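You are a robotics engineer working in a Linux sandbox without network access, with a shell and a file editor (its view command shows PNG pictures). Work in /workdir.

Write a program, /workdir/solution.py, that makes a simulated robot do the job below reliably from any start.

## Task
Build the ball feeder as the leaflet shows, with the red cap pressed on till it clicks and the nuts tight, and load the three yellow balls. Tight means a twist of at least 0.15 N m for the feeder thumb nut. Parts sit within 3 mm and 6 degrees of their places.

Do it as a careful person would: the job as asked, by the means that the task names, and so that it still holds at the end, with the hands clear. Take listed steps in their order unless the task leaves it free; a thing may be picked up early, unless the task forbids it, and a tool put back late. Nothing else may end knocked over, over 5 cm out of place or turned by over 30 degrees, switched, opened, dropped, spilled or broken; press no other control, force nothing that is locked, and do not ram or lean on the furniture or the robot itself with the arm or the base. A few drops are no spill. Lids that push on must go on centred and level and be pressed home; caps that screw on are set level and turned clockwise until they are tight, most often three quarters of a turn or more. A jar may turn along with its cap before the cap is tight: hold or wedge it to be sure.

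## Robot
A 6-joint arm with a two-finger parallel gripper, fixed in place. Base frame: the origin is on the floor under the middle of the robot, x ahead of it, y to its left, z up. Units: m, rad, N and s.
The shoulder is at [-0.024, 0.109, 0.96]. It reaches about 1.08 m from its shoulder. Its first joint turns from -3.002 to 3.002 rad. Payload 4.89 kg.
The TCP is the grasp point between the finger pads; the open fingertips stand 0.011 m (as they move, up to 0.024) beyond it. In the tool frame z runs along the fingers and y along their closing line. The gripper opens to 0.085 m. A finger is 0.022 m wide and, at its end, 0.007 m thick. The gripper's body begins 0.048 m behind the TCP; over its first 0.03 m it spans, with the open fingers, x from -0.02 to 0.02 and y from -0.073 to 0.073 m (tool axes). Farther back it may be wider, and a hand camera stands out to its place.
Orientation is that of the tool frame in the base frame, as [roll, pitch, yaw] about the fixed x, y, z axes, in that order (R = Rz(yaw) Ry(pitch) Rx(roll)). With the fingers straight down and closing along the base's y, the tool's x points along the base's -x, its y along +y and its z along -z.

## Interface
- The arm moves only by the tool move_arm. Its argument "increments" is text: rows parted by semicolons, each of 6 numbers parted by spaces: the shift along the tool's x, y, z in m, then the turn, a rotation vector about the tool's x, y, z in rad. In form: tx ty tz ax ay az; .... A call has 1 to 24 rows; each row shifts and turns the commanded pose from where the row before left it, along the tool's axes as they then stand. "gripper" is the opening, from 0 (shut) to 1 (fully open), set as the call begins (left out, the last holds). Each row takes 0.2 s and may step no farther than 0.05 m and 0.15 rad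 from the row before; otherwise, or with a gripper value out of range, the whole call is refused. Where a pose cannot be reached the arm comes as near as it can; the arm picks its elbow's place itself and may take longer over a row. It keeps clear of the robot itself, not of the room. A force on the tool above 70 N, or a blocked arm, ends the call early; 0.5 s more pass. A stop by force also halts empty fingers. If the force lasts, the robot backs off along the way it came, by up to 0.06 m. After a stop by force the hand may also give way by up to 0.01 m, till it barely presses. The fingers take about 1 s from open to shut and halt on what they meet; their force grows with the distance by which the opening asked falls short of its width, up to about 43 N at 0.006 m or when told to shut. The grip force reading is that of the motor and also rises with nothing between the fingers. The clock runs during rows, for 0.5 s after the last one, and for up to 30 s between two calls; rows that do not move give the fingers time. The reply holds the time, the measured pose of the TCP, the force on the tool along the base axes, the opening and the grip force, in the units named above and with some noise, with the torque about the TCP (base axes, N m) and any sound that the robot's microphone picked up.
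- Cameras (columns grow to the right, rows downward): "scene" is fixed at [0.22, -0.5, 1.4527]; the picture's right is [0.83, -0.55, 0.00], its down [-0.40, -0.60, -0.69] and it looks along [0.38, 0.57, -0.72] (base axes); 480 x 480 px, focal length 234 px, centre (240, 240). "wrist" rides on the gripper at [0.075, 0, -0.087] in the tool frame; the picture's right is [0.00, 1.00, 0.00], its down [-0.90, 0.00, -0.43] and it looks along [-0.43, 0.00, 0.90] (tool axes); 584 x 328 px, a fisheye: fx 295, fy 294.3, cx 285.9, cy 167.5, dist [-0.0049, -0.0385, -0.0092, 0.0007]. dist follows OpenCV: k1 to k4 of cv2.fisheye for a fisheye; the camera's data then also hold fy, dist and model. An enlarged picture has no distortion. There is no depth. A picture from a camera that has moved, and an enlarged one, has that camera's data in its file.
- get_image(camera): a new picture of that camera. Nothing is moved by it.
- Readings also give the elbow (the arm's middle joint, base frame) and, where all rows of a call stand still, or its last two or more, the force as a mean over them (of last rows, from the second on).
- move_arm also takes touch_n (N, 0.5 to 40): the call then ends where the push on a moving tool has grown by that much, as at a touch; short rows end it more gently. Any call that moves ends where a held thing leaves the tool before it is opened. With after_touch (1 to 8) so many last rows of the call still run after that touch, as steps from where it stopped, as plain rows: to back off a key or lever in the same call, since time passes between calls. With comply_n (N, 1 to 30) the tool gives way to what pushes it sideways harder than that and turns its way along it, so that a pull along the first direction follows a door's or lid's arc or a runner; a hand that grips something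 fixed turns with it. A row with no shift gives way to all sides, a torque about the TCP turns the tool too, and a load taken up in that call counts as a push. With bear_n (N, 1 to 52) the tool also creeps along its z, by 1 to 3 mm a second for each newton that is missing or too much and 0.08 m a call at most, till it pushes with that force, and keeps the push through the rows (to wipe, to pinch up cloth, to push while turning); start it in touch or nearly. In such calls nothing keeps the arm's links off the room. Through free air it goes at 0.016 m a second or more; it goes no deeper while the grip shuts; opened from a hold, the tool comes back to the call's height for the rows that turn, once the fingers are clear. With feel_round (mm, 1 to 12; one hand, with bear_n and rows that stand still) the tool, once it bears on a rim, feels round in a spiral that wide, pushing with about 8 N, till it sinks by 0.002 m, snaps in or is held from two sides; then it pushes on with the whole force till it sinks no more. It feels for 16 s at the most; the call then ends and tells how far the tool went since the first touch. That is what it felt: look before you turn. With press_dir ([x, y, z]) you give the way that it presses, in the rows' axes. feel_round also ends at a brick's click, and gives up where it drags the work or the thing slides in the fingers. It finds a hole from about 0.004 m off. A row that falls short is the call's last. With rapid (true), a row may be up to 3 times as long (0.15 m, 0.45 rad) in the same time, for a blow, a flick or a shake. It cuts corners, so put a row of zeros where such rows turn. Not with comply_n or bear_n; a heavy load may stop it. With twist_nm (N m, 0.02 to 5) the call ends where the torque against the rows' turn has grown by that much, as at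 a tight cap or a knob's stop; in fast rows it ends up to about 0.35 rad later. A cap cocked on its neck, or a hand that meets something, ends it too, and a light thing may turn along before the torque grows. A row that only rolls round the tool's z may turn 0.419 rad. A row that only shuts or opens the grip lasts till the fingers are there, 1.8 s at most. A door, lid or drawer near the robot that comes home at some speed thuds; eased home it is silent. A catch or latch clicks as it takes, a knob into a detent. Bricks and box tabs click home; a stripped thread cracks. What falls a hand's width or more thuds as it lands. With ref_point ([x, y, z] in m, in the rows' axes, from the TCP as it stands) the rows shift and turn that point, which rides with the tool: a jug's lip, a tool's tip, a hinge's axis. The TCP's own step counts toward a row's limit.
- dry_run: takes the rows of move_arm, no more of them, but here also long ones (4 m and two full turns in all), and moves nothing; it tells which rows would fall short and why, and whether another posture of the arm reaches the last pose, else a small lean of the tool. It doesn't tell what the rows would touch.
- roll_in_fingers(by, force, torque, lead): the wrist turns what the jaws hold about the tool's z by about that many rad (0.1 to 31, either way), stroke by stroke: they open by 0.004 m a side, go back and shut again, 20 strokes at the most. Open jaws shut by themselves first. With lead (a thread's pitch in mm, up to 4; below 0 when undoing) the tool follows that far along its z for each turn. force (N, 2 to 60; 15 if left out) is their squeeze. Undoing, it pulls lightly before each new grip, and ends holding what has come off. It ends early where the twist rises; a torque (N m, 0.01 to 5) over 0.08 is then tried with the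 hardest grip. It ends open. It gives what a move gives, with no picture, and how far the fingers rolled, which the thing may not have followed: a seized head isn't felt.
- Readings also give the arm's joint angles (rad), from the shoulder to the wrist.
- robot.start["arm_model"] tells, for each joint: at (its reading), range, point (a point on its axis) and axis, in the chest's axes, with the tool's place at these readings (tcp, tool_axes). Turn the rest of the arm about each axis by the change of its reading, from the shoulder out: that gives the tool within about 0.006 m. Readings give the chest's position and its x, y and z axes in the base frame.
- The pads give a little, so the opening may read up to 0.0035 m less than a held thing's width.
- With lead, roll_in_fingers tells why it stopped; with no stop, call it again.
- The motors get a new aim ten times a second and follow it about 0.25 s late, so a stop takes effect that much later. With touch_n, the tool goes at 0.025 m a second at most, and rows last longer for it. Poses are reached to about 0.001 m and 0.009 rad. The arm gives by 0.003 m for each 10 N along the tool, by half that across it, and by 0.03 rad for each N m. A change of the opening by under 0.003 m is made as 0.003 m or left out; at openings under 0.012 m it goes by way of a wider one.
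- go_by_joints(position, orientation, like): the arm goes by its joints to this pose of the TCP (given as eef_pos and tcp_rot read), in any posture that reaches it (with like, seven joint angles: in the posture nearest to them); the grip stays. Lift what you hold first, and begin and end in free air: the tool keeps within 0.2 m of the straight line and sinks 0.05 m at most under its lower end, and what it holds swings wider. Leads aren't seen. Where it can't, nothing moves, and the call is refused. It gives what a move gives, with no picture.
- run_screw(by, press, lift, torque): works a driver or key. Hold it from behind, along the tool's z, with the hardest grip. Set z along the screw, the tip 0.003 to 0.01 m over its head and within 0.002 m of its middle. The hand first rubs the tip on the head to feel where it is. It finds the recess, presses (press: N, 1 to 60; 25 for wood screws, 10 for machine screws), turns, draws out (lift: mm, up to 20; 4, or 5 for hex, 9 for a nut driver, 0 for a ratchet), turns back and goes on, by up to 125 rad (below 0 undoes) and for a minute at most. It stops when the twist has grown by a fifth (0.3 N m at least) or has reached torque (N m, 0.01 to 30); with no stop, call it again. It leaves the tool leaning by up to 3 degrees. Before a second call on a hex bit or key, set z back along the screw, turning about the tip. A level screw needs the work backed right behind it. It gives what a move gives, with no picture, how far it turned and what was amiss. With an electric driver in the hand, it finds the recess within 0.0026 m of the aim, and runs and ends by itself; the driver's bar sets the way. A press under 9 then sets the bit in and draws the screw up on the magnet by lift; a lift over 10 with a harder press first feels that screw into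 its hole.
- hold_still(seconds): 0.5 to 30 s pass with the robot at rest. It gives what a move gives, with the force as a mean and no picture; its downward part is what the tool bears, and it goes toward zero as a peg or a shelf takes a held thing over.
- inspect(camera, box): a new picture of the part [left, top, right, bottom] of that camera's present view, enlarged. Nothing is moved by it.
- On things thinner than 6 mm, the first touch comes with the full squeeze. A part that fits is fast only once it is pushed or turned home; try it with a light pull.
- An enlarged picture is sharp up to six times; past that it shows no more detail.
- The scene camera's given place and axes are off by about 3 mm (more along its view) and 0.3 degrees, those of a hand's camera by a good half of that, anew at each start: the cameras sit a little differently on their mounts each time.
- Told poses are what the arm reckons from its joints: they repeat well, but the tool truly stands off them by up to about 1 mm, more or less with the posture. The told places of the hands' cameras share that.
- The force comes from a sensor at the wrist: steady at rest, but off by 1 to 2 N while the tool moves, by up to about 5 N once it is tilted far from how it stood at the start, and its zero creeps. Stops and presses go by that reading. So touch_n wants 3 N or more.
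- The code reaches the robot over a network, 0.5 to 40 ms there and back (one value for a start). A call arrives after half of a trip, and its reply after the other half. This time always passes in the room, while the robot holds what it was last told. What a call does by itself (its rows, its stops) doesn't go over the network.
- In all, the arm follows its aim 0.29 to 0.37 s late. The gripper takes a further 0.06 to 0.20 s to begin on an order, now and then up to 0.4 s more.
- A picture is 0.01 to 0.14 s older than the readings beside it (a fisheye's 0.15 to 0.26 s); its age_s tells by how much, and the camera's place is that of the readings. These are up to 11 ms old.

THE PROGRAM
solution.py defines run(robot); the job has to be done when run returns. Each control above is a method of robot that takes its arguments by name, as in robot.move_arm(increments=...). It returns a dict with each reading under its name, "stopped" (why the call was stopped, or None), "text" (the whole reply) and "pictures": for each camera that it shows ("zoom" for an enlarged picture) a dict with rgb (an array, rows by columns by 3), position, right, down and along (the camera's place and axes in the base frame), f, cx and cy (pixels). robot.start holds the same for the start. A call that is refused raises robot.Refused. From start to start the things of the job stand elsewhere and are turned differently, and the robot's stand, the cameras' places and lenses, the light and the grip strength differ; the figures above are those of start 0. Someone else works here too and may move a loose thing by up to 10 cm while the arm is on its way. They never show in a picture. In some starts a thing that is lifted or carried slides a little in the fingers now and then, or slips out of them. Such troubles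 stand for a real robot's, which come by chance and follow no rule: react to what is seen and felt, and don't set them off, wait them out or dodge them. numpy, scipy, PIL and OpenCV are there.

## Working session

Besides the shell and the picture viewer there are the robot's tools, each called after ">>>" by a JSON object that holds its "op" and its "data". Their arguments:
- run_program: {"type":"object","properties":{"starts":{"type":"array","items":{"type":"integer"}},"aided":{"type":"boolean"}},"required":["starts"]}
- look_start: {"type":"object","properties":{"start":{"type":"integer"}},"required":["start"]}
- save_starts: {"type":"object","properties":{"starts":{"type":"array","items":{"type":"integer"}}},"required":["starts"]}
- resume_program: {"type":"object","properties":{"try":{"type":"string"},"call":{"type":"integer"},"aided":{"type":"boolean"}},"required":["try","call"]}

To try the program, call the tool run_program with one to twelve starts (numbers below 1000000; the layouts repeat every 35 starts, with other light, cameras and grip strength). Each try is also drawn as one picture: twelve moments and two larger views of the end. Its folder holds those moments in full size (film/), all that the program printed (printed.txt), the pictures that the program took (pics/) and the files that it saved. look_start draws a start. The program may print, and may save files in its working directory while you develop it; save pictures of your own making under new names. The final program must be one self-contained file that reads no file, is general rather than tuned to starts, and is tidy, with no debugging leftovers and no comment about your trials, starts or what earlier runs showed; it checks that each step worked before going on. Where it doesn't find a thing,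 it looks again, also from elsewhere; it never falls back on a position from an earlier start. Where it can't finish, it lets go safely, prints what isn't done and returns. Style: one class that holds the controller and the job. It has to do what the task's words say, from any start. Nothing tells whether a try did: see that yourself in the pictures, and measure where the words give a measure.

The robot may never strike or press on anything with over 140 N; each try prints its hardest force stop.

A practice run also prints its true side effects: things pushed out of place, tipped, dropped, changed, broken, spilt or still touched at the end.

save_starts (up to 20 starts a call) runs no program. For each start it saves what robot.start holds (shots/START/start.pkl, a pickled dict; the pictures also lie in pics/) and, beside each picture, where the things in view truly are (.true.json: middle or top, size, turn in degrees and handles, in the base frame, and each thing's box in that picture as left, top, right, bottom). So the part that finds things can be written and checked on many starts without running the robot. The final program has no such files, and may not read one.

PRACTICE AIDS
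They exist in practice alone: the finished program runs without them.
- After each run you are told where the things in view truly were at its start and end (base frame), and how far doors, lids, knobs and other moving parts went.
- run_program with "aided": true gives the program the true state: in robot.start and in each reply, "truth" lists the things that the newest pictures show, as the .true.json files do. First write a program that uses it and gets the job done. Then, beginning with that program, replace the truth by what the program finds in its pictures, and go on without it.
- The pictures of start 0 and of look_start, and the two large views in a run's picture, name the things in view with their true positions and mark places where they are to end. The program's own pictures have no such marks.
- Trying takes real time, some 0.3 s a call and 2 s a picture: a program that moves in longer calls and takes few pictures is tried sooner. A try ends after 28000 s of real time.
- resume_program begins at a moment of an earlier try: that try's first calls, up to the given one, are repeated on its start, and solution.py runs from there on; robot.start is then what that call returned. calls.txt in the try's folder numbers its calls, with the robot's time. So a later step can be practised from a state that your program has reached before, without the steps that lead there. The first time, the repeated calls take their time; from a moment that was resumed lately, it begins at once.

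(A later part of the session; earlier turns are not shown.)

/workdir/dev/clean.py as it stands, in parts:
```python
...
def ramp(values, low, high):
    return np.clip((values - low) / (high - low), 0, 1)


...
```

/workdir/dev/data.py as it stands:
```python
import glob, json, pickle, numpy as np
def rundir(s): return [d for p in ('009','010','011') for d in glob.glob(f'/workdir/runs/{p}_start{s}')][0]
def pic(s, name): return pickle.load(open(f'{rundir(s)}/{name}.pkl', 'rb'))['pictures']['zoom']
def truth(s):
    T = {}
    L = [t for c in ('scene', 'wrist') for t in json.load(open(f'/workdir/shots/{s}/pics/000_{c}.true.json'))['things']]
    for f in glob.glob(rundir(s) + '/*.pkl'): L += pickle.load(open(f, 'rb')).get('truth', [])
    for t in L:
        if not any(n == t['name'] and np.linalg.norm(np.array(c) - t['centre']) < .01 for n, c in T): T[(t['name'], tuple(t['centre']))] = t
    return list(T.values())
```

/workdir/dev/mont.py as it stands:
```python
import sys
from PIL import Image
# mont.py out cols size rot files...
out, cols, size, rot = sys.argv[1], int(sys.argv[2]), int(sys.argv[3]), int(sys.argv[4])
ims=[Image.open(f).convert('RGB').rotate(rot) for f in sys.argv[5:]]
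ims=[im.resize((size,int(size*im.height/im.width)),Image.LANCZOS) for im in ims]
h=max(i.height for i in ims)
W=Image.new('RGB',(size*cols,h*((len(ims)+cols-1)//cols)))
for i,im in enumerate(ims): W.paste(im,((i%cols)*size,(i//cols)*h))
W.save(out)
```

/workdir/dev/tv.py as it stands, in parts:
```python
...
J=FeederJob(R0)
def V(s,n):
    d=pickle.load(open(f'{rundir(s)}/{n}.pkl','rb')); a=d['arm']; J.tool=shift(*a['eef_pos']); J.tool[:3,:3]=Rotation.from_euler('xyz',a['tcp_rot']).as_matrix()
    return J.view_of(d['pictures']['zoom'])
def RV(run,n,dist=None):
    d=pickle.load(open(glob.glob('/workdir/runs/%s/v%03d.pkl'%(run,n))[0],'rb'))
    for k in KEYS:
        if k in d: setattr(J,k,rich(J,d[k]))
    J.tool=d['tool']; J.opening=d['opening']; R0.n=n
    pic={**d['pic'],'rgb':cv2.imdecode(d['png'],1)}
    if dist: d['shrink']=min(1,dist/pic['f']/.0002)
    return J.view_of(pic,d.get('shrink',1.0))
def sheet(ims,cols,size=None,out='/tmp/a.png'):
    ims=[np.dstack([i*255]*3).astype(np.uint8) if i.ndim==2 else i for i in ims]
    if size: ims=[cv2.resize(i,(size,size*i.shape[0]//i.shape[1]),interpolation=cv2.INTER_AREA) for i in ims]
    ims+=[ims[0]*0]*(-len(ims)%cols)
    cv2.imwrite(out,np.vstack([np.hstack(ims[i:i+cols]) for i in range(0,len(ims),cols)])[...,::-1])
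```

View /tmp/a.png

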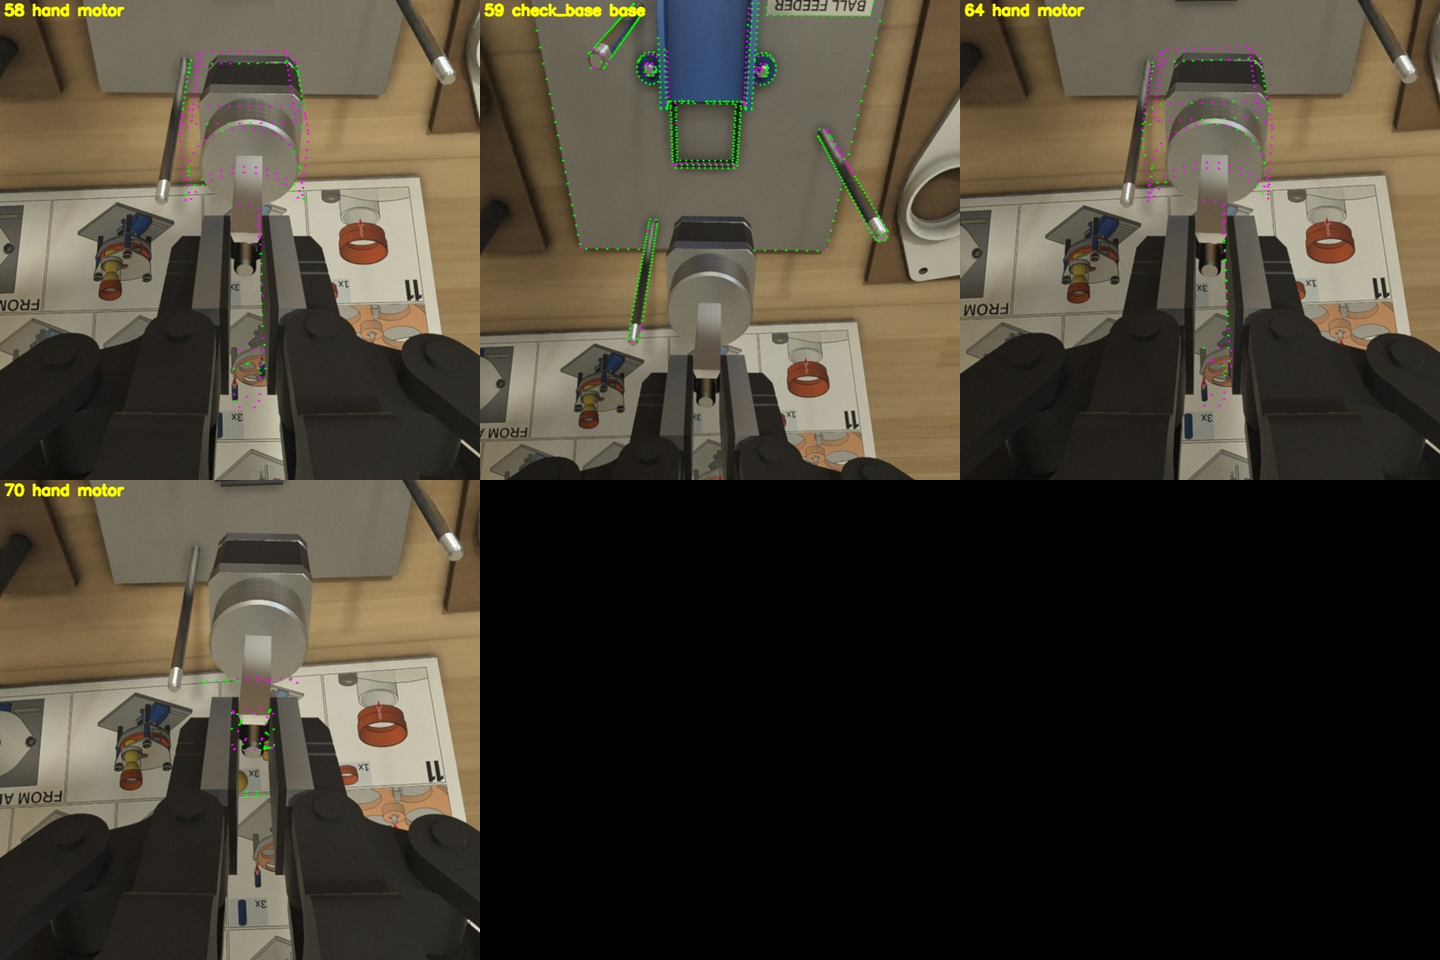

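```bash
cd /workdir; sed -n 1,290p src/c_vision.py
```

```text
    # ------------------------------------------------------------------ models of the parts

    @staticmethod
    def model(name, colour, folds, reversible, pieces):
        """Works out a part's voxels, surface points, edges and rounded sides."""
        angles = np.arange(128) * math.tau / 128
        normals = np.c_[np.cos(angles), np.sin(angles)]
        edges, sides, corners = [], [], []

        def line(path, spacing):
            steps = np.diff(path, axis=0)
            lengths = np.r_[0, np.cumsum(norm(steps, axis=1))]
            count = int(np.clip(lengths[-1] / spacing, 3, 90))
            at = (np.arange(count) + 0.5) / count * lengths[-1]
            points = np.stack([np.interp(at, lengths, column) for column in path.T], 1)
            return np.c_[points, unit(steps[np.searchsorted(lengths, at) - 1])]

        for piece in pieces:
            reach = normals @ piece.outline[:, :2].T + piece.outline[:, 2]
            piece.reach = reach.max(1)
            outer = piece.outline[reach.argmax(1)]
            piece.rims = [np.c_[outer[:, :2] + normals * (outer[:, 2:] + by), np.full(128, z)][:, piece.axes]
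                          for z, by in piece.levels]
            corners += piece.rims
        corners = np.vstack(corners)
        low, high = corners.min(0), corners.max(0)
        size = (high - low).max()
        spacing = math.sqrt(size / 0.03) * 1.5 * MM
        for piece in pieces if name != 'ball' else []:
            edges += [line(np.vstack([rim, rim[:1]]), spacing) for rim in piece.rims]
            for first, second in zip(piece.rims, piece.rims[1:]):
                if len(piece.outline) > 1 and not piece.outline[:, 2].any():
                    hull = (normals @ piece.outline[:, :2].T).argmax(0)
                    edges += [line(np.array([first[k], second[k]]), spacing) for k in hull
                              if norm(first[k] - second[k]) > 6 * MM]
                elif piece.role == 'solid' and norm(first[0] - second[0]) > 3 * MM:
                    sides.append((first, second, np.cross(np.roll(first, 1, 0) - np.roll(first, -1, 0), second - first)))

        pitch = max(0.5 * MM, size / 160)
        origin = low - 2.5 * pitch
        ticks = [origin[k] + pitch * np.arange(int((high[k] - low[k]) / pitch) + 7) for k in range(3)]
        voxels = np.zeros([len(t) for t in ticks], bool)
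        for piece in sorted(pieces, key=lambda piece: piece.role == 'hole'):
            if piece.role != 'paint':
                order = np.argsort(piece.axes)
                u, v, w = (ticks[k] for k in order)
                outside = (u[:, None, None] * normals[:, 0] + v[:, None] * normals[:, 1] - piece.reach).max(2)
                inside = outside[..., None] < np.interp(w, *piece.levels.T, left=-1, right=-1)
                voxels.transpose(order)[inside] = piece.role == 'solid'
        core = ndimage.binary_erosion(voxels)
        skin = origin + pitch * np.argwhere(voxels & ~core)

        def thinned(cell):
            return skin[np.unique((skin // cell).astype(int) @ [1, 1000, 1000000], return_index=True)[1]]

        return Record(name=name, colour=colour, folds=folds, reversible=reversible, height=high[2],
                      centre=np.array([0, 0, min(high[2], 0.08) / 2 if name != 'base' else 0.012]),
                      radius=norm(corners[:, :2], axis=1).max(), size=size, spacing=spacing,
                      edges=np.vstack(edges) if edges else np.zeros((0, 6)), sides=sides,
                      core=core, origin=origin, pitch=pitch, skin=thinned(2 * MM), cloud=thinned(5 * MM))

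    @staticmethod
    def contours(part, eye):
        """Points and directions of a part's edges and of its outline as seen from the eye, in its own frame."""
        found = [part.edges]
        if part.name == 'ball':
            sight = eye - part.centre
            shrink = (part.radius / norm(sight)) ** 2
            across = unit(np.cross(sight, [1.0, 0.3, 0.0]))
            angles = np.arange(64)[:, None] * math.tau / 64
            spokes = np.cos(angles) * across + np.sin(angles) * np.cross(unit(sight), across)
            found.append(np.c_[part.centre + shrink * sight + part.radius * math.sqrt(1 - shrink) * spokes,
                               np.cross(unit(sight), spokes)])
        for first, second, normals in part.sides:
            facing = ((eye - first) * normals).sum(1) > 0
            for k in np.flatnonzero(facing != np.roll(facing, 1)):
                span = second[k] - first[k]
                count = max(2, int(norm(span) / part.spacing))
                points = first[k] + (np.arange(count)[:, None] + 0.5) / count * span
                found.append(np.c_[points, np.tile(unit(span), (count, 1))])
        return np.vstack(found)

    @staticmethod
    def hides(part, pose, points, eye):
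        """Which of the points the part at this pose hides from the eye."""
        back = inverse(pose)
        points = apply(back, points)
        rays = unit(apply(back, eye) - points)
        ends = (part.origin + np.array([[0], [1]]) * part.pitch * (np.array(part.core.shape) - 1))[:, None]
        crossings = (ends - points) / np.where(abs(rays) < 1e-9, 1e-9, rays)
        enter = np.maximum(crossings.min(0).max(1), 1.5 * part.pitch)
        leave = crossings.max(0).min(1)
        hit = np.flatnonzero(leave > enter)
        steps = enter[hit, None] + (leave - enter)[hit, None] * np.linspace(0, 1, 70)[:-1] ** 1.5
        cells = np.rint((points[hit, None] + steps[..., None] * rays[hit, None] - part.origin) / part.pitch).astype(int)
        hidden = np.zeros(len(points), bool)
        hidden[hit] = part.core[cells[..., 0], cells[..., 1], cells[..., 2]].any(1)
        return hidden

    # ------------------------------------------------------------------ pictures

    @staticmethod
    def camera_pose(picture):
        left, _, right = np.linalg.svd(np.stack([picture['right'], picture['down'], picture['along']], 1))
        pose = shift(*picture['position'])
        pose[:3, :3] = left @ right
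        return pose

    def view_of(self, picture, shrink=1.0):
        """A pinhole picture with its camera, the hand's state and how well each pixel fits each colour."""
        rgb = cv2.resize(picture['rgb'].astype(np.float32), None, fx=shrink, fy=shrink, interpolation=cv2.INTER_AREA)
        logs = np.log(cv2.GaussianBlur(rgb, (0, 0), 1.3) + 6)
        tones = np.dstack([logs[..., 0] - logs[..., 1], logs[..., 1] - logs[..., 2], logs.mean(2)])
        if self.wood is None:
            self.wood = self.wood_tone(tones[::4, ::4].reshape(-1, 3))
        red, yellow, light = np.moveaxis(tones - self.wood, 2, 0).astype(np.float32)
        blue = ramp(yellow, -0.38, -0.55)
        neutral = ramp(red + yellow, -0.12, -0.26) * (1 - blue)
        dark = ramp(light, -0.55, -0.8)
        dull = ramp(red + yellow, -0.06, -0.18) * (1 - blue)
        warm = ramp(red, 0.15, 0.28)
        colours = {'blue': blue, 'neutral': neutral, 'grey': neutral * (1 - dark), 'black': dull * dark,
                   'clear': dull * ramp(light, -1.1, -0.8), 'paper': neutral * ramp(light, -0.25, -0.05),
                   'yellow': ramp(yellow, 0.25, 0.45) * (1 - warm), 'orange': warm * ramp(yellow, 0.0, 0.12),
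                   'red': ramp(red, 0.3, 0.5) * ramp(yellow, 0.12, 0.0)}
        brass = ramp(yellow, 0.1, 0.25) * (1 - warm) * ramp(cv2.blur(colours['black'], (25, 25)), 0.2, 0.3)
        colours['black and brass'] = cv2.morphologyEx(np.maximum(colours['black'], brass), cv2.MORPH_CLOSE, np.ones((5, 5)))
        image = cv2.GaussianBlur(16 * np.sqrt(rgb + 4), (0, 0), 0.8)
        slope = np.sqrt(sum((cv2.Sobel(image, -1, k, 1 - k) ** 2).sum(2) for k in (0, 1))) / 8
        return Record(told=self.camera_pose(picture), f=picture['f'] * shrink,
                      middle=np.array([picture['cx'], picture['cy']]) * shrink - 0.5,
                      image=image, busy=ramp(slope, 2.5, 10), colours=colours, light=light,
                      foreign=ramp(np.hypot(red, yellow), 0.14, 0.22),
                      tool=self.tool.copy(), opening=self.opening, held=self.held_thing())

    @staticmethod
    def wood_tone(tones):
        """The tone of the bench: the commonest warm hue, as it looks where it is well lit."""
        warm = tones[tones[:, :2].sum(1) >= np.percentile(tones[:, :2].sum(1), 50)]
        hue = np.median(warm[:, :2], 0)
        for _ in range(4):
            wood = tones[norm(tones[:, :2] - hue, axis=1) < 0.1]
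            hue = np.median(wood[:, :2], 0)
        return np.r_[hue, np.percentile(wood[:, 2], 85)]

    def camera(self, view):
        return view.told @ self.mount

    def project(self, view, points):
        local = apply(inverse(self.camera(view)), points)
        return local[..., :2] / np.maximum(local[..., 2:], 1e-3) * view.f + view.middle

    def on_plane(self, view, pixels, height):
        camera = self.camera(view)
        pixels = (np.asarray(pixels, float) - view.middle) / view.f
        rays = np.concatenate([pixels, np.ones_like(pixels[..., :1])], -1) @ camera[:3, :3].T
        return camera[:3, 3] + rays * (height - camera[2, 3]) / np.minimum(rays[..., 2:], -0.1)

    def in_frame(self, view, points, margin=3):
        pixels = self.project(view, points)
        return ((pixels > margin) & (pixels < np.array(view.light.shape[::-1]) - margin)).all(-1)

    def visible(self, view, points, things):
        """Which points show in the picture and aren't behind these things, the held part or the fingers."""
        eye = self.camera(view)[:3, 3]
        seen = self.in_frame(view, points)
        for thing in things + [view.held] * (view.held is not None):
            if thing.part.colour != 'clear' or len(things) == 1 and thing is things[0]:
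                seen[seen] = ~self.hides(thing.part, thing.pose, points[seen], eye)
        local, eye = (apply(inverse(view.tool), p) for p in (points, eye))
        for x in (-0.012, 0.0, 0.012):
            share = (x - local[:, :1]) / (eye[0] - local[:, :1])
            _, y, z = (local + share * (eye - local)).T
            seen &= ~((share[:, 0] > 0) & (abs(y) > view.opening / 2 - MM) & (abs(y) < view.opening / 2 + 0.03)
                      & (z < self.fingertip(view.opening) + MM))
        return seen

    @staticmethod
    def sample(image, pixels):
        pixels = pixels.astype(np.float32)
        return cv2.remap(image, pixels[..., 0], pixels[..., 1], cv2.INTER_LINEAR, borderMode=cv2.BORDER_REPLICATE)

    # ------------------------------------------------------------------ fitting edges

    def match_edges(self, view, things, reach, behind=()):
        """The things' visible edge points, each with the picture's nearest strong edge across it."""
        eye = self.camera(view)[:3, 3]
        points, tangents = [], []
        for thing in things:
            contour = self.contours(thing.part, apply(inverse(thing.pose), eye))
            points.append(apply(thing.pose, contour[:, :3]))
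            tangents.append(contour[:, 3:] @ thing.pose[:3, :3].T)
        points, tangents = np.vstack(points), np.vstack(tangents)
        seen = self.visible(view, points, list(things) + list(behind))
        if seen.sum() < 8:
            return None
        points, tangents = points[seen], tangents[seen]
        pixels = self.project(view, points)
        along = unit(self.project(view, points + 1e-4 * tangents) - pixels)
        across = along[:, ::-1] * [-1, 1]
        offsets = np.arange(-reach - 1.5, reach + 1.6, 0.5)
        probes = pixels[:, None] + offsets[:, None] * across[:, None]
        profile = sum(self.sample(view.image, probes + k * along[:, None]) for k in (-2, 0, 2)) / 3
        slope = norm(profile[:, 2:] - profile[:, :-2], axis=2)
        backing = np.ones_like(slope)
        if len(things) == 1 and things[0].part.colour in VIVID:
            paint = view.colours[things[0].part.colour]
            backing = np.maximum(*(self.sample(paint, probes[:, 1:-1] + k * across[:, None]) for k in (-3, 3)))
            backing = 0.15 + 0.85 * ramp(backing, 0.0, 0.5)
        backing = backing[:, 1:-1]
        before, here, after = slope[:, :-2], slope[:, 1:-1], slope[:, 2:]
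        offsets = offsets[2:-2]
        merit = backing * np.sqrt(here) * (here >= before) * (here >= after) * np.exp(-0.5 * (offsets / reach) ** 2)
        best = np.arange(len(points)), merit.argmax(1)
        bend = np.minimum(before[best] - 2 * here[best] + after[best], -1e-6)
        offset = offsets[best[1]] + 0.25 * np.clip((before[best] - after[best]) / bend, -2, 2)
        weight = backing[best] * ramp(here[best], 1.0, 4.0) * (merit[best] > 0)
        return Record(view=view, points=points, across=across, offset=offset, weight=weight,
                      found=pixels + offset[:, None] * across)

    def fit(self, things, views, slack, reaches=(12, 7, 4, 2.5, 2), axes=None, calibrate=False, behind=()):
        """Moves the things, as one body, onto their edges in the views; tells what share of the edges fit.

        The slack is how far they may be off, along and about the given axes. With calibrate, the camera's
        place on its mount is fitted as well.
        """
        anchor = placed(np.eye(4) if axes is None else axes, apply(things[0].pose, things[0].part.centre))
        stiffness = np.r_[slack, [0.004] * 3, [0.005] * 3] ** -2.0
        total = np.zeros(12)
        free = slice(0, 12 if calibrate else 6)
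        for reach in reaches:
            matches = [m for m in (self.match_edges(view, things, reach, behind) for view in views) if m]
            if not matches:
                return 0.0
            weights = np.concatenate([m.weight for m in matches])
            for _ in range(3):
                rows, errors = [], []
                for m in matches:
                    camera = self.camera(m.view)
                    local = apply(inverse(camera), m.points)
                    errors.append(((m.found - self.project(m.view, m.points)) * m.across).sum(1))
                    pull = np.c_[m.across, -(m.across * local[:, :2]).sum(1) / local[:, 2]] * m.view.f / local[:, 2:]
                    push = pull @ camera[:3, :3].T @ anchor[:3, :3]
                    rows.append(np.c_[push, np.cross(apply(inverse(anchor), m.points), push),
                                      -pull, -np.cross(local, pull)])
                rows, errors = np.vstack(rows)[:, free], np.concatenate(errors)
                trust = weights / (1 + (errors / (reach / 3)) ** 2) / max(1.5, reach / 2) ** 2
                step = np.zeros(12)
                step[free] = np.linalg.solve(rows.T @ (rows * trust[:, None]) + np.diag(stiffness[free]),
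                                             rows.T @ (trust * errors) - (stiffness * total)[free])
                total += step
                motion = anchor @ shift(*step[:3]) @ turn(*step[3:6]) @ inverse(anchor)
                anchor = placed(anchor, apply(motion, anchor[:3, 3]))
                self.mount = self.mount @ shift(*step[6:9]) @ turn(*step[9:])
                for thing in things:
                    thing.pose = motion @ thing.pose
                for m in matches:
                    m.points = apply(motion, m.points)
        return float(np.mean(weights * (abs(errors) < 1.3)))

    def likeness(self, view, thing, behind=()):
        """How well the view bears out the thing at its pose, from 0 to 3.

        It sums the share of the model's edges that the picture shows, the share of the picture's edges
        within the outline that the model accounts for, and the share of the thing that has its colour.
        """
        match = self.match_edges(view, [thing], 2, behind)
        if not match:
            return 0.0
        inside, drawn = np.zeros((2, *view.busy.shape), np.uint8)
        cv2.fillConvexPoly(inside, cv2.convexHull(np.rint(match.found).astype(np.int32)), 1)
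        half = 0.6 * thing.part.spacing * view.f / norm(self.middle(thing) - view.told[:3, 3])
        along = half * match.across[:, ::-1] * [-1, 1]
        cv2.polylines(drawn, np.rint(np.stack([match.found - along, match.found + along], 1)).astype(np.int32), False, 1, 4)
        body = apply(thing.pose, thing.part.cloud)
        body = body[self.visible(view, body, list(behind))]
        painted = self.sample(view.colours[thing.part.colour], self.project(view, body)[None]).mean() if len(body) else 0
        return float(np.mean(match.weight * (abs(match.offset) < 1.3)) + min(1.0, painted / 0.85)
                     + (view.busy * inside * drawn).sum() / ((view.busy * inside).sum() + 1))

    # ------------------------------------------------------------------ spotting parts

    def stances(self, part):
        """The ways in which a part may rest, as orientations with the height of its centre."""
        step = 0.35 if part.size < 0.11 else 0.14
        headings = np.arange(0, math.tau / part.folds - 0.01, step) if part.folds else [0.0]
        found = [(turn(z=a), part.centre[2]) for a in headings]
        if 'ball' not in part.name and part.size < 0.11:
            span = math.pi if part.reversible else math.tau
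            found += [(turn(z=a) @ turn(y=math.pi / 2), part.radius) for a in np.arange(0, span - 0.01, math.pi / 12)]
```

```bash
cd /workdir; grep -n -B14 "MISHAP a finger" runs/021_start15/log.txt | cut -c1-200; grep -n -B14 "MISHAP a finger" runs/021_start0/log.txt | cut -c1-200
```

```text
421-   #356 t644 move  n=5 p=[736.1 163.4 916.2] F=[-0.1, -0.2, -0.6] M=[0.02, 0.0, -0.01] w=66.3 g=0  
422-  fit confirm top deck view 357 share 0.80 like 2.39 moved [-0.26 -0.21 -0.22] [-0.06  0.07 -0.17] 
423-STEP 12 nut after call 357 wall 1054
424-   #358 t648 move {'gripper': 1.0} n=13 p=[ 802.2 -177.6 1064.7] F=[-0.2, 0.2, -0.2] M=[-0.03, 0.0, 0.01] w=85.1 g=0  
425-  scan 359 0.4s ball 3.88, collar 3.65, nut 3.61, nut 2.69
426-   #360 t650 move {'gripper': 1.0} n=8 p=[790.1 -90.7 916.6] F=[0.4, -0.4, 0.8] M=[0.07, 0.09, -0.02] w=85.1 g=0  
427-  tri nut True view 361 mid [ 815.31 -173.12  756.9 ] foot 8.2 tilt 0.0 like 2.47 views 359 361 0.6s
428-  plan nut 0.2s cost 0.26 lean 0 take [-0.    0.    6.78] put [-0.02 -0.02 11.38]
429-   #362 t652 move  n=1 p=[790.1 -90.6 925.4] F=[0.5, -0.7, 0.3] M=[0.06, 0.09, -0.04] w=85.1 g=0  
430-   #363 t655 move {'gripper': 0.39} n=11 p=[ 814.9 -173.8  807.2] F=[0.1, -0.8, 6.7] M=[0.3, 0.08, 0.01] w=34.0 g=0  
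431-  fit take nut view 364 share 0.57 like 2.32 moved [-0.29  0.07  0.  ] [ 0.   -0.   -0.12] 
432-  align 0 calls, miss [ 0.01  0.65 -3.39] [-4.13  4.55  2.52]
433-   #365 t656 move {'touch_n': 4} n=9 p=[ 814.9 -173.9  807.2] F=[-0.3, -0.5, 2.3] M=[0.08, 0.01, 0.02] w=34.0 g=0 stopped in row 2: the force on the tool  
434-   #366 t657 move  n=1 p=[ 814.8 -173.4  807.2] F=[0.4, -2.9, 7.9] M=[0.41, 0.11, 0.02] w=33.7 g=0  
435:MISHAP a finger met something beside the nut
312-STEP 10 short spacer after call 262 wall 736
313-   #263 t451 move {'gripper': 1.0} n=10 p=[ 459.5   44.6 1062.7] F=[0.5, 0.4, 0.2] M=[-0.04, 0.07, 0.0] w=85.1 g=0  
314-  scan 264 0.4s nut 3.73, short spacer 3.55, nut 3.51
315-   #265 t453 move {'gripper': 1.0} n=8 p=[473.7 131.6 902.8] F=[0.8, -0.1, 0.1] M=[-0.02, 0.06, -0.08] w=85.1 g=0  
316-  tri short spacer True view 266 mid [472.55  46.4  747.36] foot 0.2 tilt 90.0 like 2.78 views 264 266 0.5s
317-  plan short spacer 0.5s cost 3.60 lean -45 take [ 43.17  12.72 -73.59] put [ -4.4  -44.88  -5.44]
318-   #267 t455 move  n=1 p=[473.5 131.7 923.6] F=[0.7, -0.1, -0.2] M=[-0.03, 0.03, -0.09] w=85.1 g=0  
319-   #268 t460 move {'gripper': 0.29} n=24 p=[484.8   2.1 782.6] F=[-0.5, 1.6, -0.3] M=[-0.09, 0.09, 0.11] w=25.3 g=0  
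320-   #269 t462 move {'gripper': 0.29} n=2 p=[484.7   2.2 782.9] F=[-0.6, 1.8, -0.2] M=[-0.11, 0.07, 0.1] w=25.3 g=0  
321-  fit take short spacer view 270 share 0.59 like 2.44 moved [ 0.07  0.35 -0.  ] [-0.   -0.   -0.09] 
322-   #271 t462 move  n=1 p=[485.8   1.9 783.1] F=[-0.4, 1.6, -0.8] M=[-0.05, 0.11, 0.09] w=25.3 g=0  
323-  align 1 calls, miss [-0.27  0.73  0.59] [ 0.64 -0.99 -0.52]
324-   #272 t465 move {'touch_n': 4} n=8 p=[481.3  15.8 769.7] F=[-0.5, 1.5, -0.7] M=[-0.05, 0.08, 0.06] w=25.3 g=0 stopped in row 8: the force on the tool  
325-   #273 t466 move  n=2 p=[485.6   2.7 783.6] F=[-0.8, 2.1, -0.8] M=[-0.11, 0.07, 0.04] w=25.3 g=0  
326:MISHAP a finger met something beside the short spacer
```

```bash
cd /workdir; python3 dev/mont.py /tmp/a.png 3 480 0 runs/021_start15/d359_*.jpg runs/021_start15/d361_*.jpg runs/021_start15/d364_*.jpg runs/021_start0/d264_*.jpg runs/021_start0/d266_*.jpg runs/021_start0/d270_*.jpg; sed -n 326,350p runs/021_start0/log.txt | cut -c1-200
```

```text
MISHAP a finger met something beside the short spacer
   #274 t469 move  n=14 p=[485.3   2.3 914. ] F=[-0.7, 1.5, -0.9] M=[-0.03, 0.07, 0.04] w=25.3 g=0  
STEP 10 short spacer after call 274 wall 763
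   #275 t471 move {'gripper': 1.0} n=9 p=[ 469.    58.8 1062.4] F=[0.7, 0.2, 0.0] M=[-0.03, 0.09, -0.01] w=85.1 g=0  
  scan 276 0.8s nut 3.68, short spacer 3.50, nut 2.54
   #277 t474 move {'gripper': 1.0} n=8 p=[558.4  54.8 901.5] F=[-0.9, 0.0, -0.7] M=[0.04, -0.02, 0.04] w=85.1 g=0  
  tri short spacer True view 278 mid [472.75  46.83 747.31] foot 0.2 tilt 90.0 like 2.58 views 276 278 0.6s
  plan short spacer 0.5s cost 3.76 lean 55 take [-33.56  -9.93 -73.51] put [  44.69  -31.97 -125.41]
   #279 t476 move  n=1 p=[558.3  54.8 923.4] F=[-0.6, -0.1, -0.7] M=[0.06, 0.03, 0.01] w=85.1 g=0  
   #280 t479 move {'gripper': 0.29} n=11 p=[461.8  85.2 786.6] F=[0.8, 0.0, 0.2] M=[-0.04, 0.03, -0.13] w=25.6 g=0  
  fit take short spacer view 281 share 0.81 like 2.71 moved [-0.73  0.88 -0.  ] [ 0.    0.   -0.22] 
   #282 t480 move  n=1 p=[461.1  85.8 786.7] F=[0.8, 0.1, 0.2] M=[-0.06, 0.02, -0.11] w=25.6 g=0  
   #283 t481 move  n=1 p=[461.6  86.6 786.6] F=[1.0, -0.2, -0.1] M=[-0.02, 0.06, -0.11] w=25.6 g=0  
   #284 t482 move  n=1 p=[460.8  87.2 786.6] F=[0.7, 0.1, -0.1] M=[-0.06, 0.02, -0.1] w=25.6 g=0  
  align 2 calls, miss [-0.08 -0.54  0.27] [ 2.26  0.16 -1.9 ]
   #285 t484 move {'touch_n': 4} n=8 p=[464.2  74.  767.4] F=[0.8, 0.3, 0.3] M=[-0.07, 0.06, -0.09] w=25.6 g=0  
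   #286 t485 move {'gripper': 0.0} n=2 p=[464.2  74.1 767.4] F=[1.0, -0.1, 0.5] M=[-0.02, 0.09, -0.1] w=14.1 g=43  
   #287 t487 move  n=5 p=[464.2  73.9 792.8] F=[0.9, 0.0, -0.5] M=[-0.06, 0.03, -0.14] w=14.1 g=43  
   #288 t489 move  n=5 p=[463.9  74.  917.2] F=[1.0, -0.3, -0.1] M=[-0.01, 0.06, -0.13] w=14.1 g=42  
   #289 t493 move  n=20 p=[527.  106.6 938.6] F=[0.4, 2.4, -0.3] M=[-0.25, 0.06, -0.08] w=14.1 g=43  
  inhand short spacer view 290 like 2.31 moved [-0.93  1.29  3.34] [ 0.04 -0.3   0.19]
  fit check_base base view 291 share 0.85  moved [0.4  0.49 0.21] [-0.    0.   -0.15] 
   #292 t495 move {'touch_n': 5} n=3 p=[525.1 106.3 933. ] F=[0.2, 2.2, -0.4] M=[-0.22, 0.06, -0.06] w=14.1 g=43  
  align 0 calls, miss [0.18 0.01 0.  ] [ 0.69 -2.31  2.21]
   #293 t501 move {'touch_n': 7} n=24 p=[525.5 106.2 870.9] F=[0.3, 2.2, -0.2] M=[-0.25, 0.09, -0.04] w=14.1 g=43  
```

View /tmp/a.png

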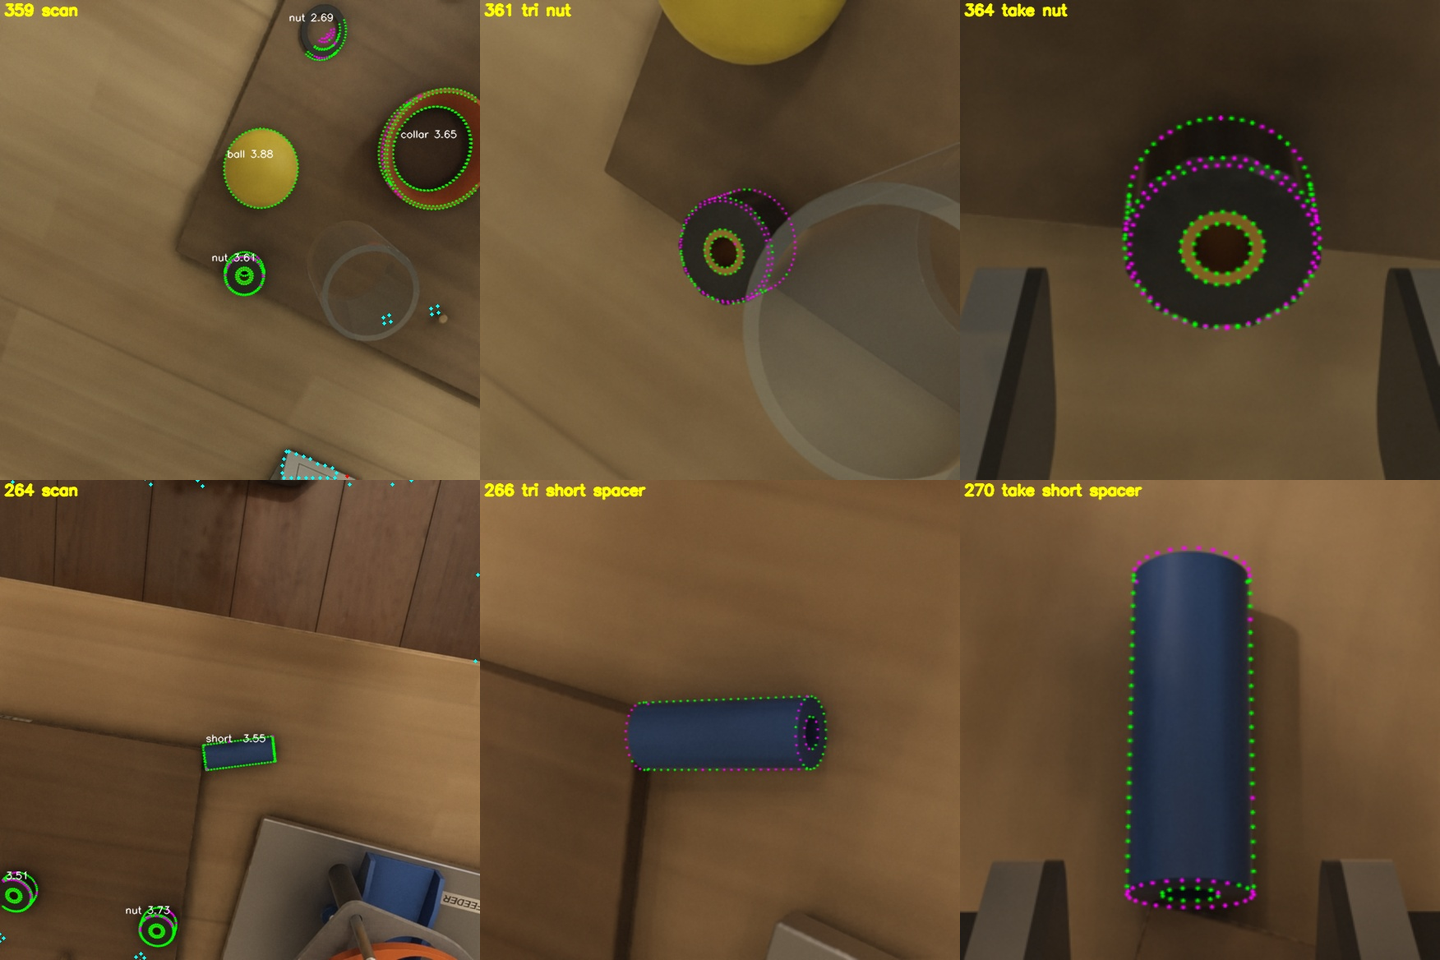

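```bash
cd /workdir; cat dev/tv.py; grep -n -E "^(STEP|MISHAP)|plan|tri " runs/021_start7/log.txt | awk -F: '$1>290' | cut -c1-190 | head -24; grep -E "roll|  left" runs/021_start15/log.txt | cut -c1-420 | head -8; sed -n 290,400p src/c_vision.py
```

```text
import sys,time; sys.path.insert(0,'/workdir/dev')
from data import *
import os; os.makedirs('/tmp/w',exist_ok=True); os.chdir('/tmp/w')
exec(open('/workdir/dev/clean.py').read()+open('/workdir/dev/debug.py').read())
class R0: start=pickle.load(open('/workdir/shots/0/start.pkl','rb')); n=0
J=FeederJob(R0)
def V(s,n):
    d=pickle.load(open(f'{rundir(s)}/{n}.pkl','rb')); a=d['arm']; J.tool=shift(*a['eef_pos']); J.tool[:3,:3]=Rotation.from_euler('xyz',a['tcp_rot']).as_matrix()
    return J.view_of(d['pictures']['zoom'])
def RV(run,n,dist=None):
    d=pickle.load(open(glob.glob('/workdir/runs/%s/v%03d.pkl'%(run,n))[0],'rb'))
    for k in KEYS:
        if k in d: setattr(J,k,rich(J,d[k]))
    J.tool=d['tool']; J.opening=d['opening']; R0.n=n
    pic={**d['pic'],'rgb':cv2.imdecode(d['png'],1)}
    if dist: d['shrink']=min(1,dist/pic['f']/.0002)
    return J.view_of(pic,d.get('shrink',1.0))
def sheet(ims,cols,size=None,out='/tmp/a.png'):
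    ims=[np.dstack([i*255]*3).astype(np.uint8) if i.ndim==2 else i for i in ims]
    if size: ims=[cv2.resize(i,(size,size*i.shape[0]//i.shape[1]),interpolation=cv2.INTER_AREA) for i in ims]
    ims+=[ims[0]*0]*(-len(ims)%cols)
    cv2.imwrite(out,np.vstack([np.hstack(ims[i:i+cols]) for i in range(0,len(ims),cols)])[...,::-1])
294:STEP 9 short spacer after call 245 wall 715
298:  tri short spacer True view 249 mid [754.6   51.48 768.65] foot 8.2 tilt 0.0 like 2.89 views 247 249 0.5s
299:  plan short spacer 1.2s cost 0.59 lean -8 take [-1.28 -7.9  -9.2 ] put [-0.07 -8.    0.07]
327:STEP 10 short spacer after call 273 wall 832
331:  tri short spacer True view 277 mid [714.9  148.04 755.74] foot 1.4 tilt 64.8 like 2.64 views 275 277 0.5s
332:  plan short spacer 0.8s None
340:  tri short spacer True view 284 mid [714.76 147.92 756.63] foot 2.2 tilt 64.3 like 2.61 views 282 284 0.7s
341:  plan short spacer 0.8s None
345:  tri nut True view 288 mid [702.9   73.9  755.65] foot 8.2 tilt 0.0 like 2.62 views 286 288 0.9s
346:  plan nut 0.2s cost 0.10 lean 0 take [-0.    0.   -7.55] put [-0.  0. 30.]
371:  tri short spacer True view 310 mid [715.14 147.99 756.26] foot 1.3 tilt 62.9 like 2.60 views 308 310 0.6s
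372:  plan short spacer 0.7s None
384:  tri short spacer True view 321 mid [715.49 147.94 755.58] foot 0.7 tilt 62.9 like 2.64 views 319 321 0.5s
385:  plan short spacer 0.7s None
403:MISHAP no tube could be made out
405:STEP 10 short spacer after call 339 wall 997
409:  tri short spacer True view 343 mid [715.19 147.81 755.76] foot 0.8 tilt 62.8 like 2.61 views 341 343 0.5s
410:  plan short spacer 0.6s None
422:  tri short spacer True view 354 mid [715.56 148.16 755.59] foot 0.6 tilt 62.9 like 2.64 views 352 354 0.5s
423:  plan short spacer 0.6s None
428:  tri collar True view 359 mid [711.51 -68.66 760.65] foot 8.2 tilt 0.0 like 2.76 views 357 359 1.0s
429:  plan collar 0.3s cost 0.18 lean 0 take [ 0.    0.   35.82] put [-0. -0.  0.]
454:  tri short spacer True view 381 mid [714.92 147.99 756.54] foot 1.9 tilt 63.6 like 2.61 views 379 381 0.4s
455:  plan short spacer 0.6s None
   #388 t706 roll {'by': 3, 'lead': 1.0, 'torque': 0.25, 'force': 15} n=1 p=[800.1 162.  901.2] F=[-0.4, -0.4, -0.4] M=[0.05, -0.04, 0.0] w=36.0 g=0  {'fingers rolled': 3.002, 'strokes': 3}
  left 6.3 01, 0.162, 0.9012]
fingers rolled: 3.002
   #390 t736 roll {'by': 6, 'lead': 1.0, 'torque': 0.25, 'force': 15} n=1 p=[800.6 161.9 900.7] F=[0.1, 0.2, -0.7] M=[-0.02, 0.05, 0.0] w=36.0 g=0  {'fingers rolled': 6.004, 'strokes': 4}
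  left 5.8  [-3.126, -0.011, 2.732]
   #392 t801 roll {'by': 31, 'lead': 1.0, 'torque': 0.25, 'force': 15} n=1 p=[800.1 161.9 897.6] F=[-0.2, 0.1, -0.4] M=[-0.02, 0.0, 0.01] w=36.3 g=0  {'fingers rolled': 17.977, 'strokes': 7}
  left 2.7  [3.135, 0.014, 0.469]
   #394 t858 roll {'by': 31, 'lead': 1.0, 'torque': 0.25, 'force': 15} n=1 p=[800.3 162.1 896. ] F=[0.2, -0.2, -0.6] M=[0.03, 0.03, -0.01] w=35.6 g=0 the twist at the wrist rose to the torque asked for {'fingers rolled': 10.681, 'strokes': 6}
            found += [(turn(z=a) @ turn(y=math.pi / 2), part.radius) for a in np.arange(0, span - 0.01, math.pi / 12)]
        if not part.reversible and part.name not in ('base', 'motor'):
            found += [(turn(z=a) @ turn(y=math.pi), part.height - part.centre[2]) for a in headings]
        return found

    def silhouette(self, view, thing, scale):
        """The thing's shape in the picture at this scale, as a patch and the pixel of its corner."""
        pixels = np.rint((self.project(view, apply(thing.pose, thing.part.skin)) + 0.5) * scale - 0.5).astype(int)
        pixels = np.clip(pixels, -400, 900)
        corner = pixels.min(0) - 4
        patch = np.zeros(pixels.max(0)[::-1] - corner[::-1] + 5, np.uint8)
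        patch[pixels[:, 1] - corner[1], pixels[:, 0] - corner[0]] = 1
        return cv2.morphologyEx(patch, cv2.MORPH_CLOSE, np.ones((3, 3), np.uint8)), corner

    def stencil(self, view, thing, scale):
        """A kernel that rewards colour within the thing's silhouette and none round it, and the pixel of its corner."""
        patch, corner = self.silhouette(view, thing, scale)
        fringe = cv2.dilate(patch, np.ones((7, 7), np.uint8)) - cv2.dilate(patch, np.ones((3, 3), np.uint8))
        return (patch / patch.sum() - 0.8 * fringe / fringe.sum()).astype(np.float32), corner

    @staticmethod
    def coarse(layer, scale):
        return cv2.resize(layer, None, fx=scale, fy=scale, interpolation=cv2.INTER_AREA)

    def coarse_scale(self, view):
        """The scale at which a pixel of this view covers about 1.5 mm of the bench."""
        return min(1.0, (self.camera(view)[2, 3] - self.bench) / view.f / (1.5 * MM))

    def cover(self, view, things, scale, shape):
        """The mask of all that these things cover in the picture."""
        mask = np.zeros(shape, np.uint8)
        for thing in things:
            if self.in_frame(view, apply(thing.pose, thing.part.cloud)).any():
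                patch, corner = self.silhouette(view, thing, scale)
                mask |= cv2.warpAffine(patch, np.float32([[1, 0, corner[0]], [0, 1, corner[1]]]), shape[::-1])
        return mask

    def guesses(self, view, part, paint, scale):
        """Poses at which the part's silhouette matches a patch of its colour."""
        height = self.bench + BOARD * (part.name != 'base')
        _, _, blobs, middles = cv2.connectedComponentsWithStats(
            cv2.morphologyEx((paint > 0.5).astype(np.uint8), cv2.MORPH_CLOSE, np.ones((3, 3), np.uint8)))
        pad = int(part.size / (1.5 * MM))
        padded = cv2.copyMakeBorder(paint, pad, pad, pad, pad, cv2.BORDER_CONSTANT, value=0.3)
        found = []
        for (left, top, width, depth, area), middle in zip(blobs[1:], middles[1:]):
            if area < 0.5 * (part.radius / (1.5 * MM)) ** 2:
                continue
            window = padded[top:top + depth + 2 * pad, left:left + width + 2 * pad]
            for attitude, lift in self.stances(part):
                spot = self.on_plane(view, middle / scale, height + lift)
                thing = Record(part=part, pose=placed(attitude, spot) @ shift(*-part.centre))
                kernel, corner = self.stencil(view, thing, scale)
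                if kernel.shape[0] >= window.shape[0] or kernel.shape[1] >= window.shape[1]:
                    continue
                merit = cv2.matchTemplate(window, kernel, cv2.TM_CCORR)
                peaks = (merit > 0.35) & (merit == cv2.dilate(merit, np.ones((9, 9), np.uint8)))
                for row, column in np.argwhere(peaks):
                    moved = np.array([column + left, row + top]) - pad - corner
                    point = self.on_plane(view, (middle + moved) / scale, height + lift)
                    found.append(Record(part=part, pose=placed(attitude, point) @ shift(*-part.centre),
                                        merit=merit[row, column]))
        chosen = []
        for thing in sorted(found, key=lambda thing: -thing.merit):
            near = [other for other in chosen if norm(self.middle(other) - self.middle(thing)) < 0.3 * part.size]
            alike = [other for other in near if abs(tilt_of(other.pose) - tilt_of(thing.pose)) < 0.1]
            if len(alike) < 1 + (not part.reversible) + 2 * (part.folds == 1) and all(other.merit < thing.merit + 0.2 for other in near):
                chosen.append(thing)
        return chosen

    @staticmethod
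    def middle(thing):
        return apply(thing.pose, thing.part.centre)

    def spot(self, view, names):
        """The loose parts of these names that the view shows, each with its rivals in other stances."""
        scale = self.coarse_scale(view)
        foreign = self.coarse(view.foreign, scale)
        covers = [(t.part.colour, self.cover(view, [t], scale, foreign.shape) > 0) for t in self.built]
        foreign *= ~np.any([mask for _, mask in covers], 0)
        options = []
        for part in (self.parts[name] for name in names):
            paint = self.coarse(view.colours[part.colour], scale)
            for colour, mask in covers:
                paint[mask] *= colour != part.colour and part.colour in VIVID
            for thing in self.guesses(view, part, paint, scale):
                share = self.fit([thing], [view], [0.005, 0.005, 0.005, 0.08, 0.08, 0.15], (9, 6, 4, 2.5, 2))
                thing.shown = self.visible(view, apply(thing.pose, part.cloud), []).mean()
                if share > 0.35 and thing.shown > 0.45:
                    thing.mask = self.cover(view, [thing], scale, foreign.shape)
                    around = cv2.dilate(thing.mask, np.ones((15, 15))) > cv2.dilate(thing.mask, np.ones((5, 5)))
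                    thing.score = (thing.merit + self.likeness(view, thing) + 0.05 * (tilt_of(thing.pose) < 0.4)
                                   - 1.5 * max(0.0, foreign[around].mean() - 0.35))
                    options.append(thing)
        options.sort(key=lambda thing: -thing.score)
        found, taken = [], np.zeros(foreign.shape, bool)
        for thing in (option for option in options if option.score > 2.4):
            if taken[thing.mask > 0].mean() < 0.35:
                taken |= thing.mask > 0
                thing.view = view
                thing.rivals = [t.pose for t in options if t.part is thing.part and t.score > thing.score - 0.7
                                and norm(self.middle(t) - self.middle(thing)) < 0.4 * thing.part.size]
                found.append(thing)
        return found
```

```bash
cd /workdir
cat > /tmp/t.py <<'E'
exec(open('/workdir/dev/tv.py').read())
ims=[]
for run,n in (('021_start7',275),('021_start7',277),('021_start7',282)):
    v=RV(run,n); ims.append(v.rgb)
v=RV('021_start15',359); ims+= [v.rgb, v.colours['clear'], v.busy]
sheet(ims,3,480)
E
python3 /tmp/t.py
```

```text
(no output)
```

View /tmp/a.png

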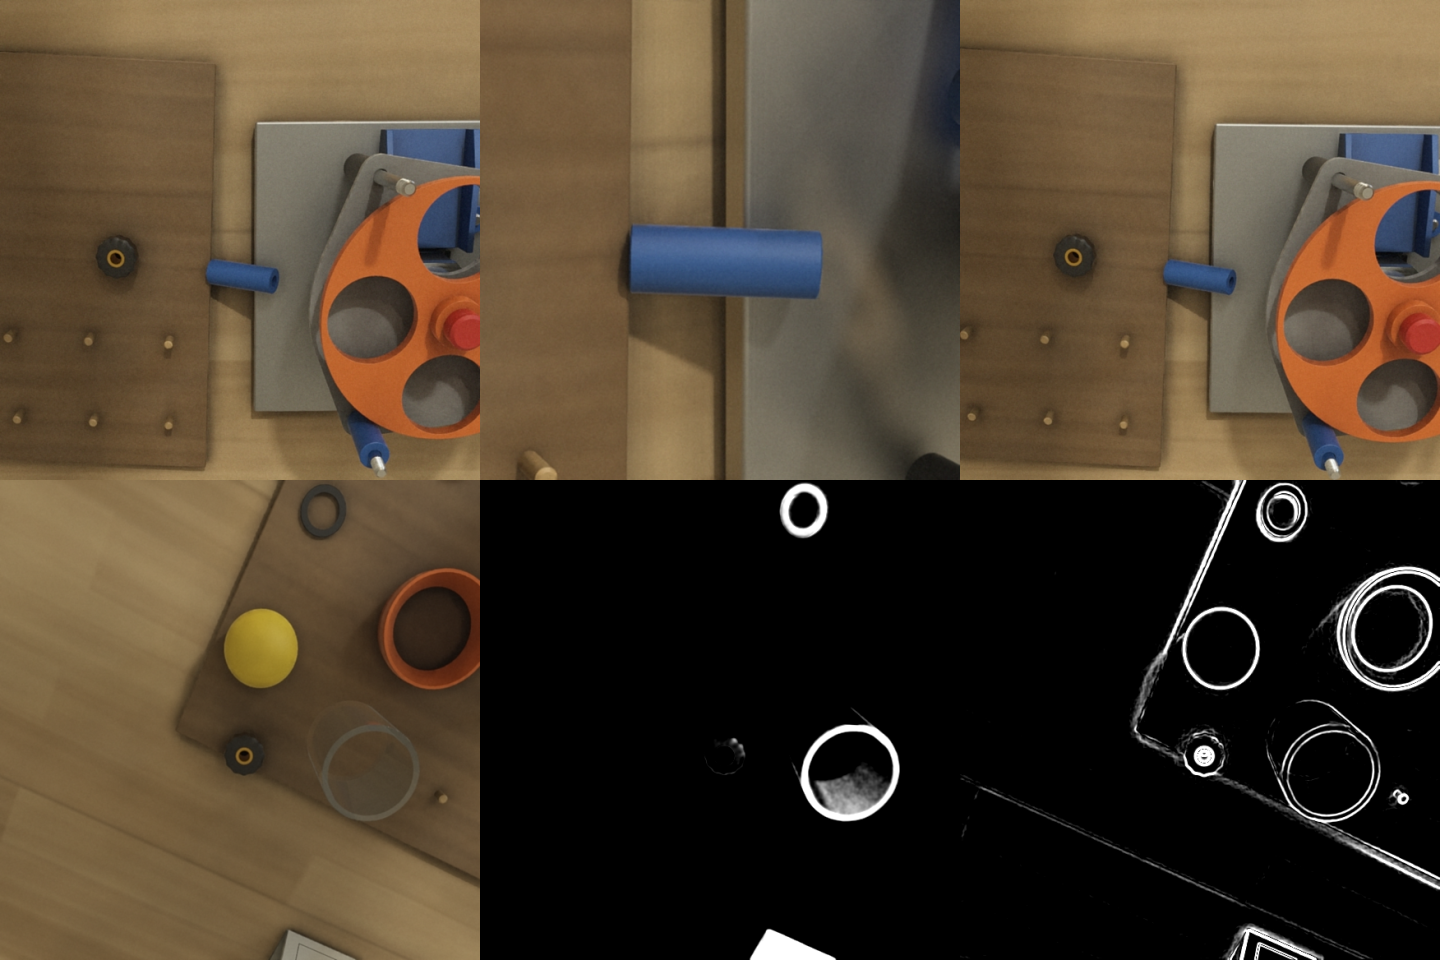

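```bash
cd /workdir; cat > /tmp/t.py <<'E'
exec(open('/workdir/dev/tv.py').read())
def tone(v):
    logs=np.log(cv2.GaussianBlur(v.rgb.astype(np.float32),(0,0),1.3)+6)
    t=np.dstack([logs[...,0]-logs[...,1],logs[...,1]-logs[...,2],logs.mean(2)])-J.wood
    return t
ims=[]
v=RV('021_start15',359); t=tone(v); ims.append(ramp(t[...,0]+t[...,1],0.15,-0.15))
for s in (0,1,2,3,4,5,6,7,8,9,10,11,12,13,14,15,16,17,18):
    J.wood=None; V(s,'wide'); v=V(s,'s0'); t=tone(v); ims.append(ramp(t[...,0]+t[...,1],0.15,-0.15))
sheet(ims,5,300)
E
python3 /tmp/t.py
```

```text
(no output)
```

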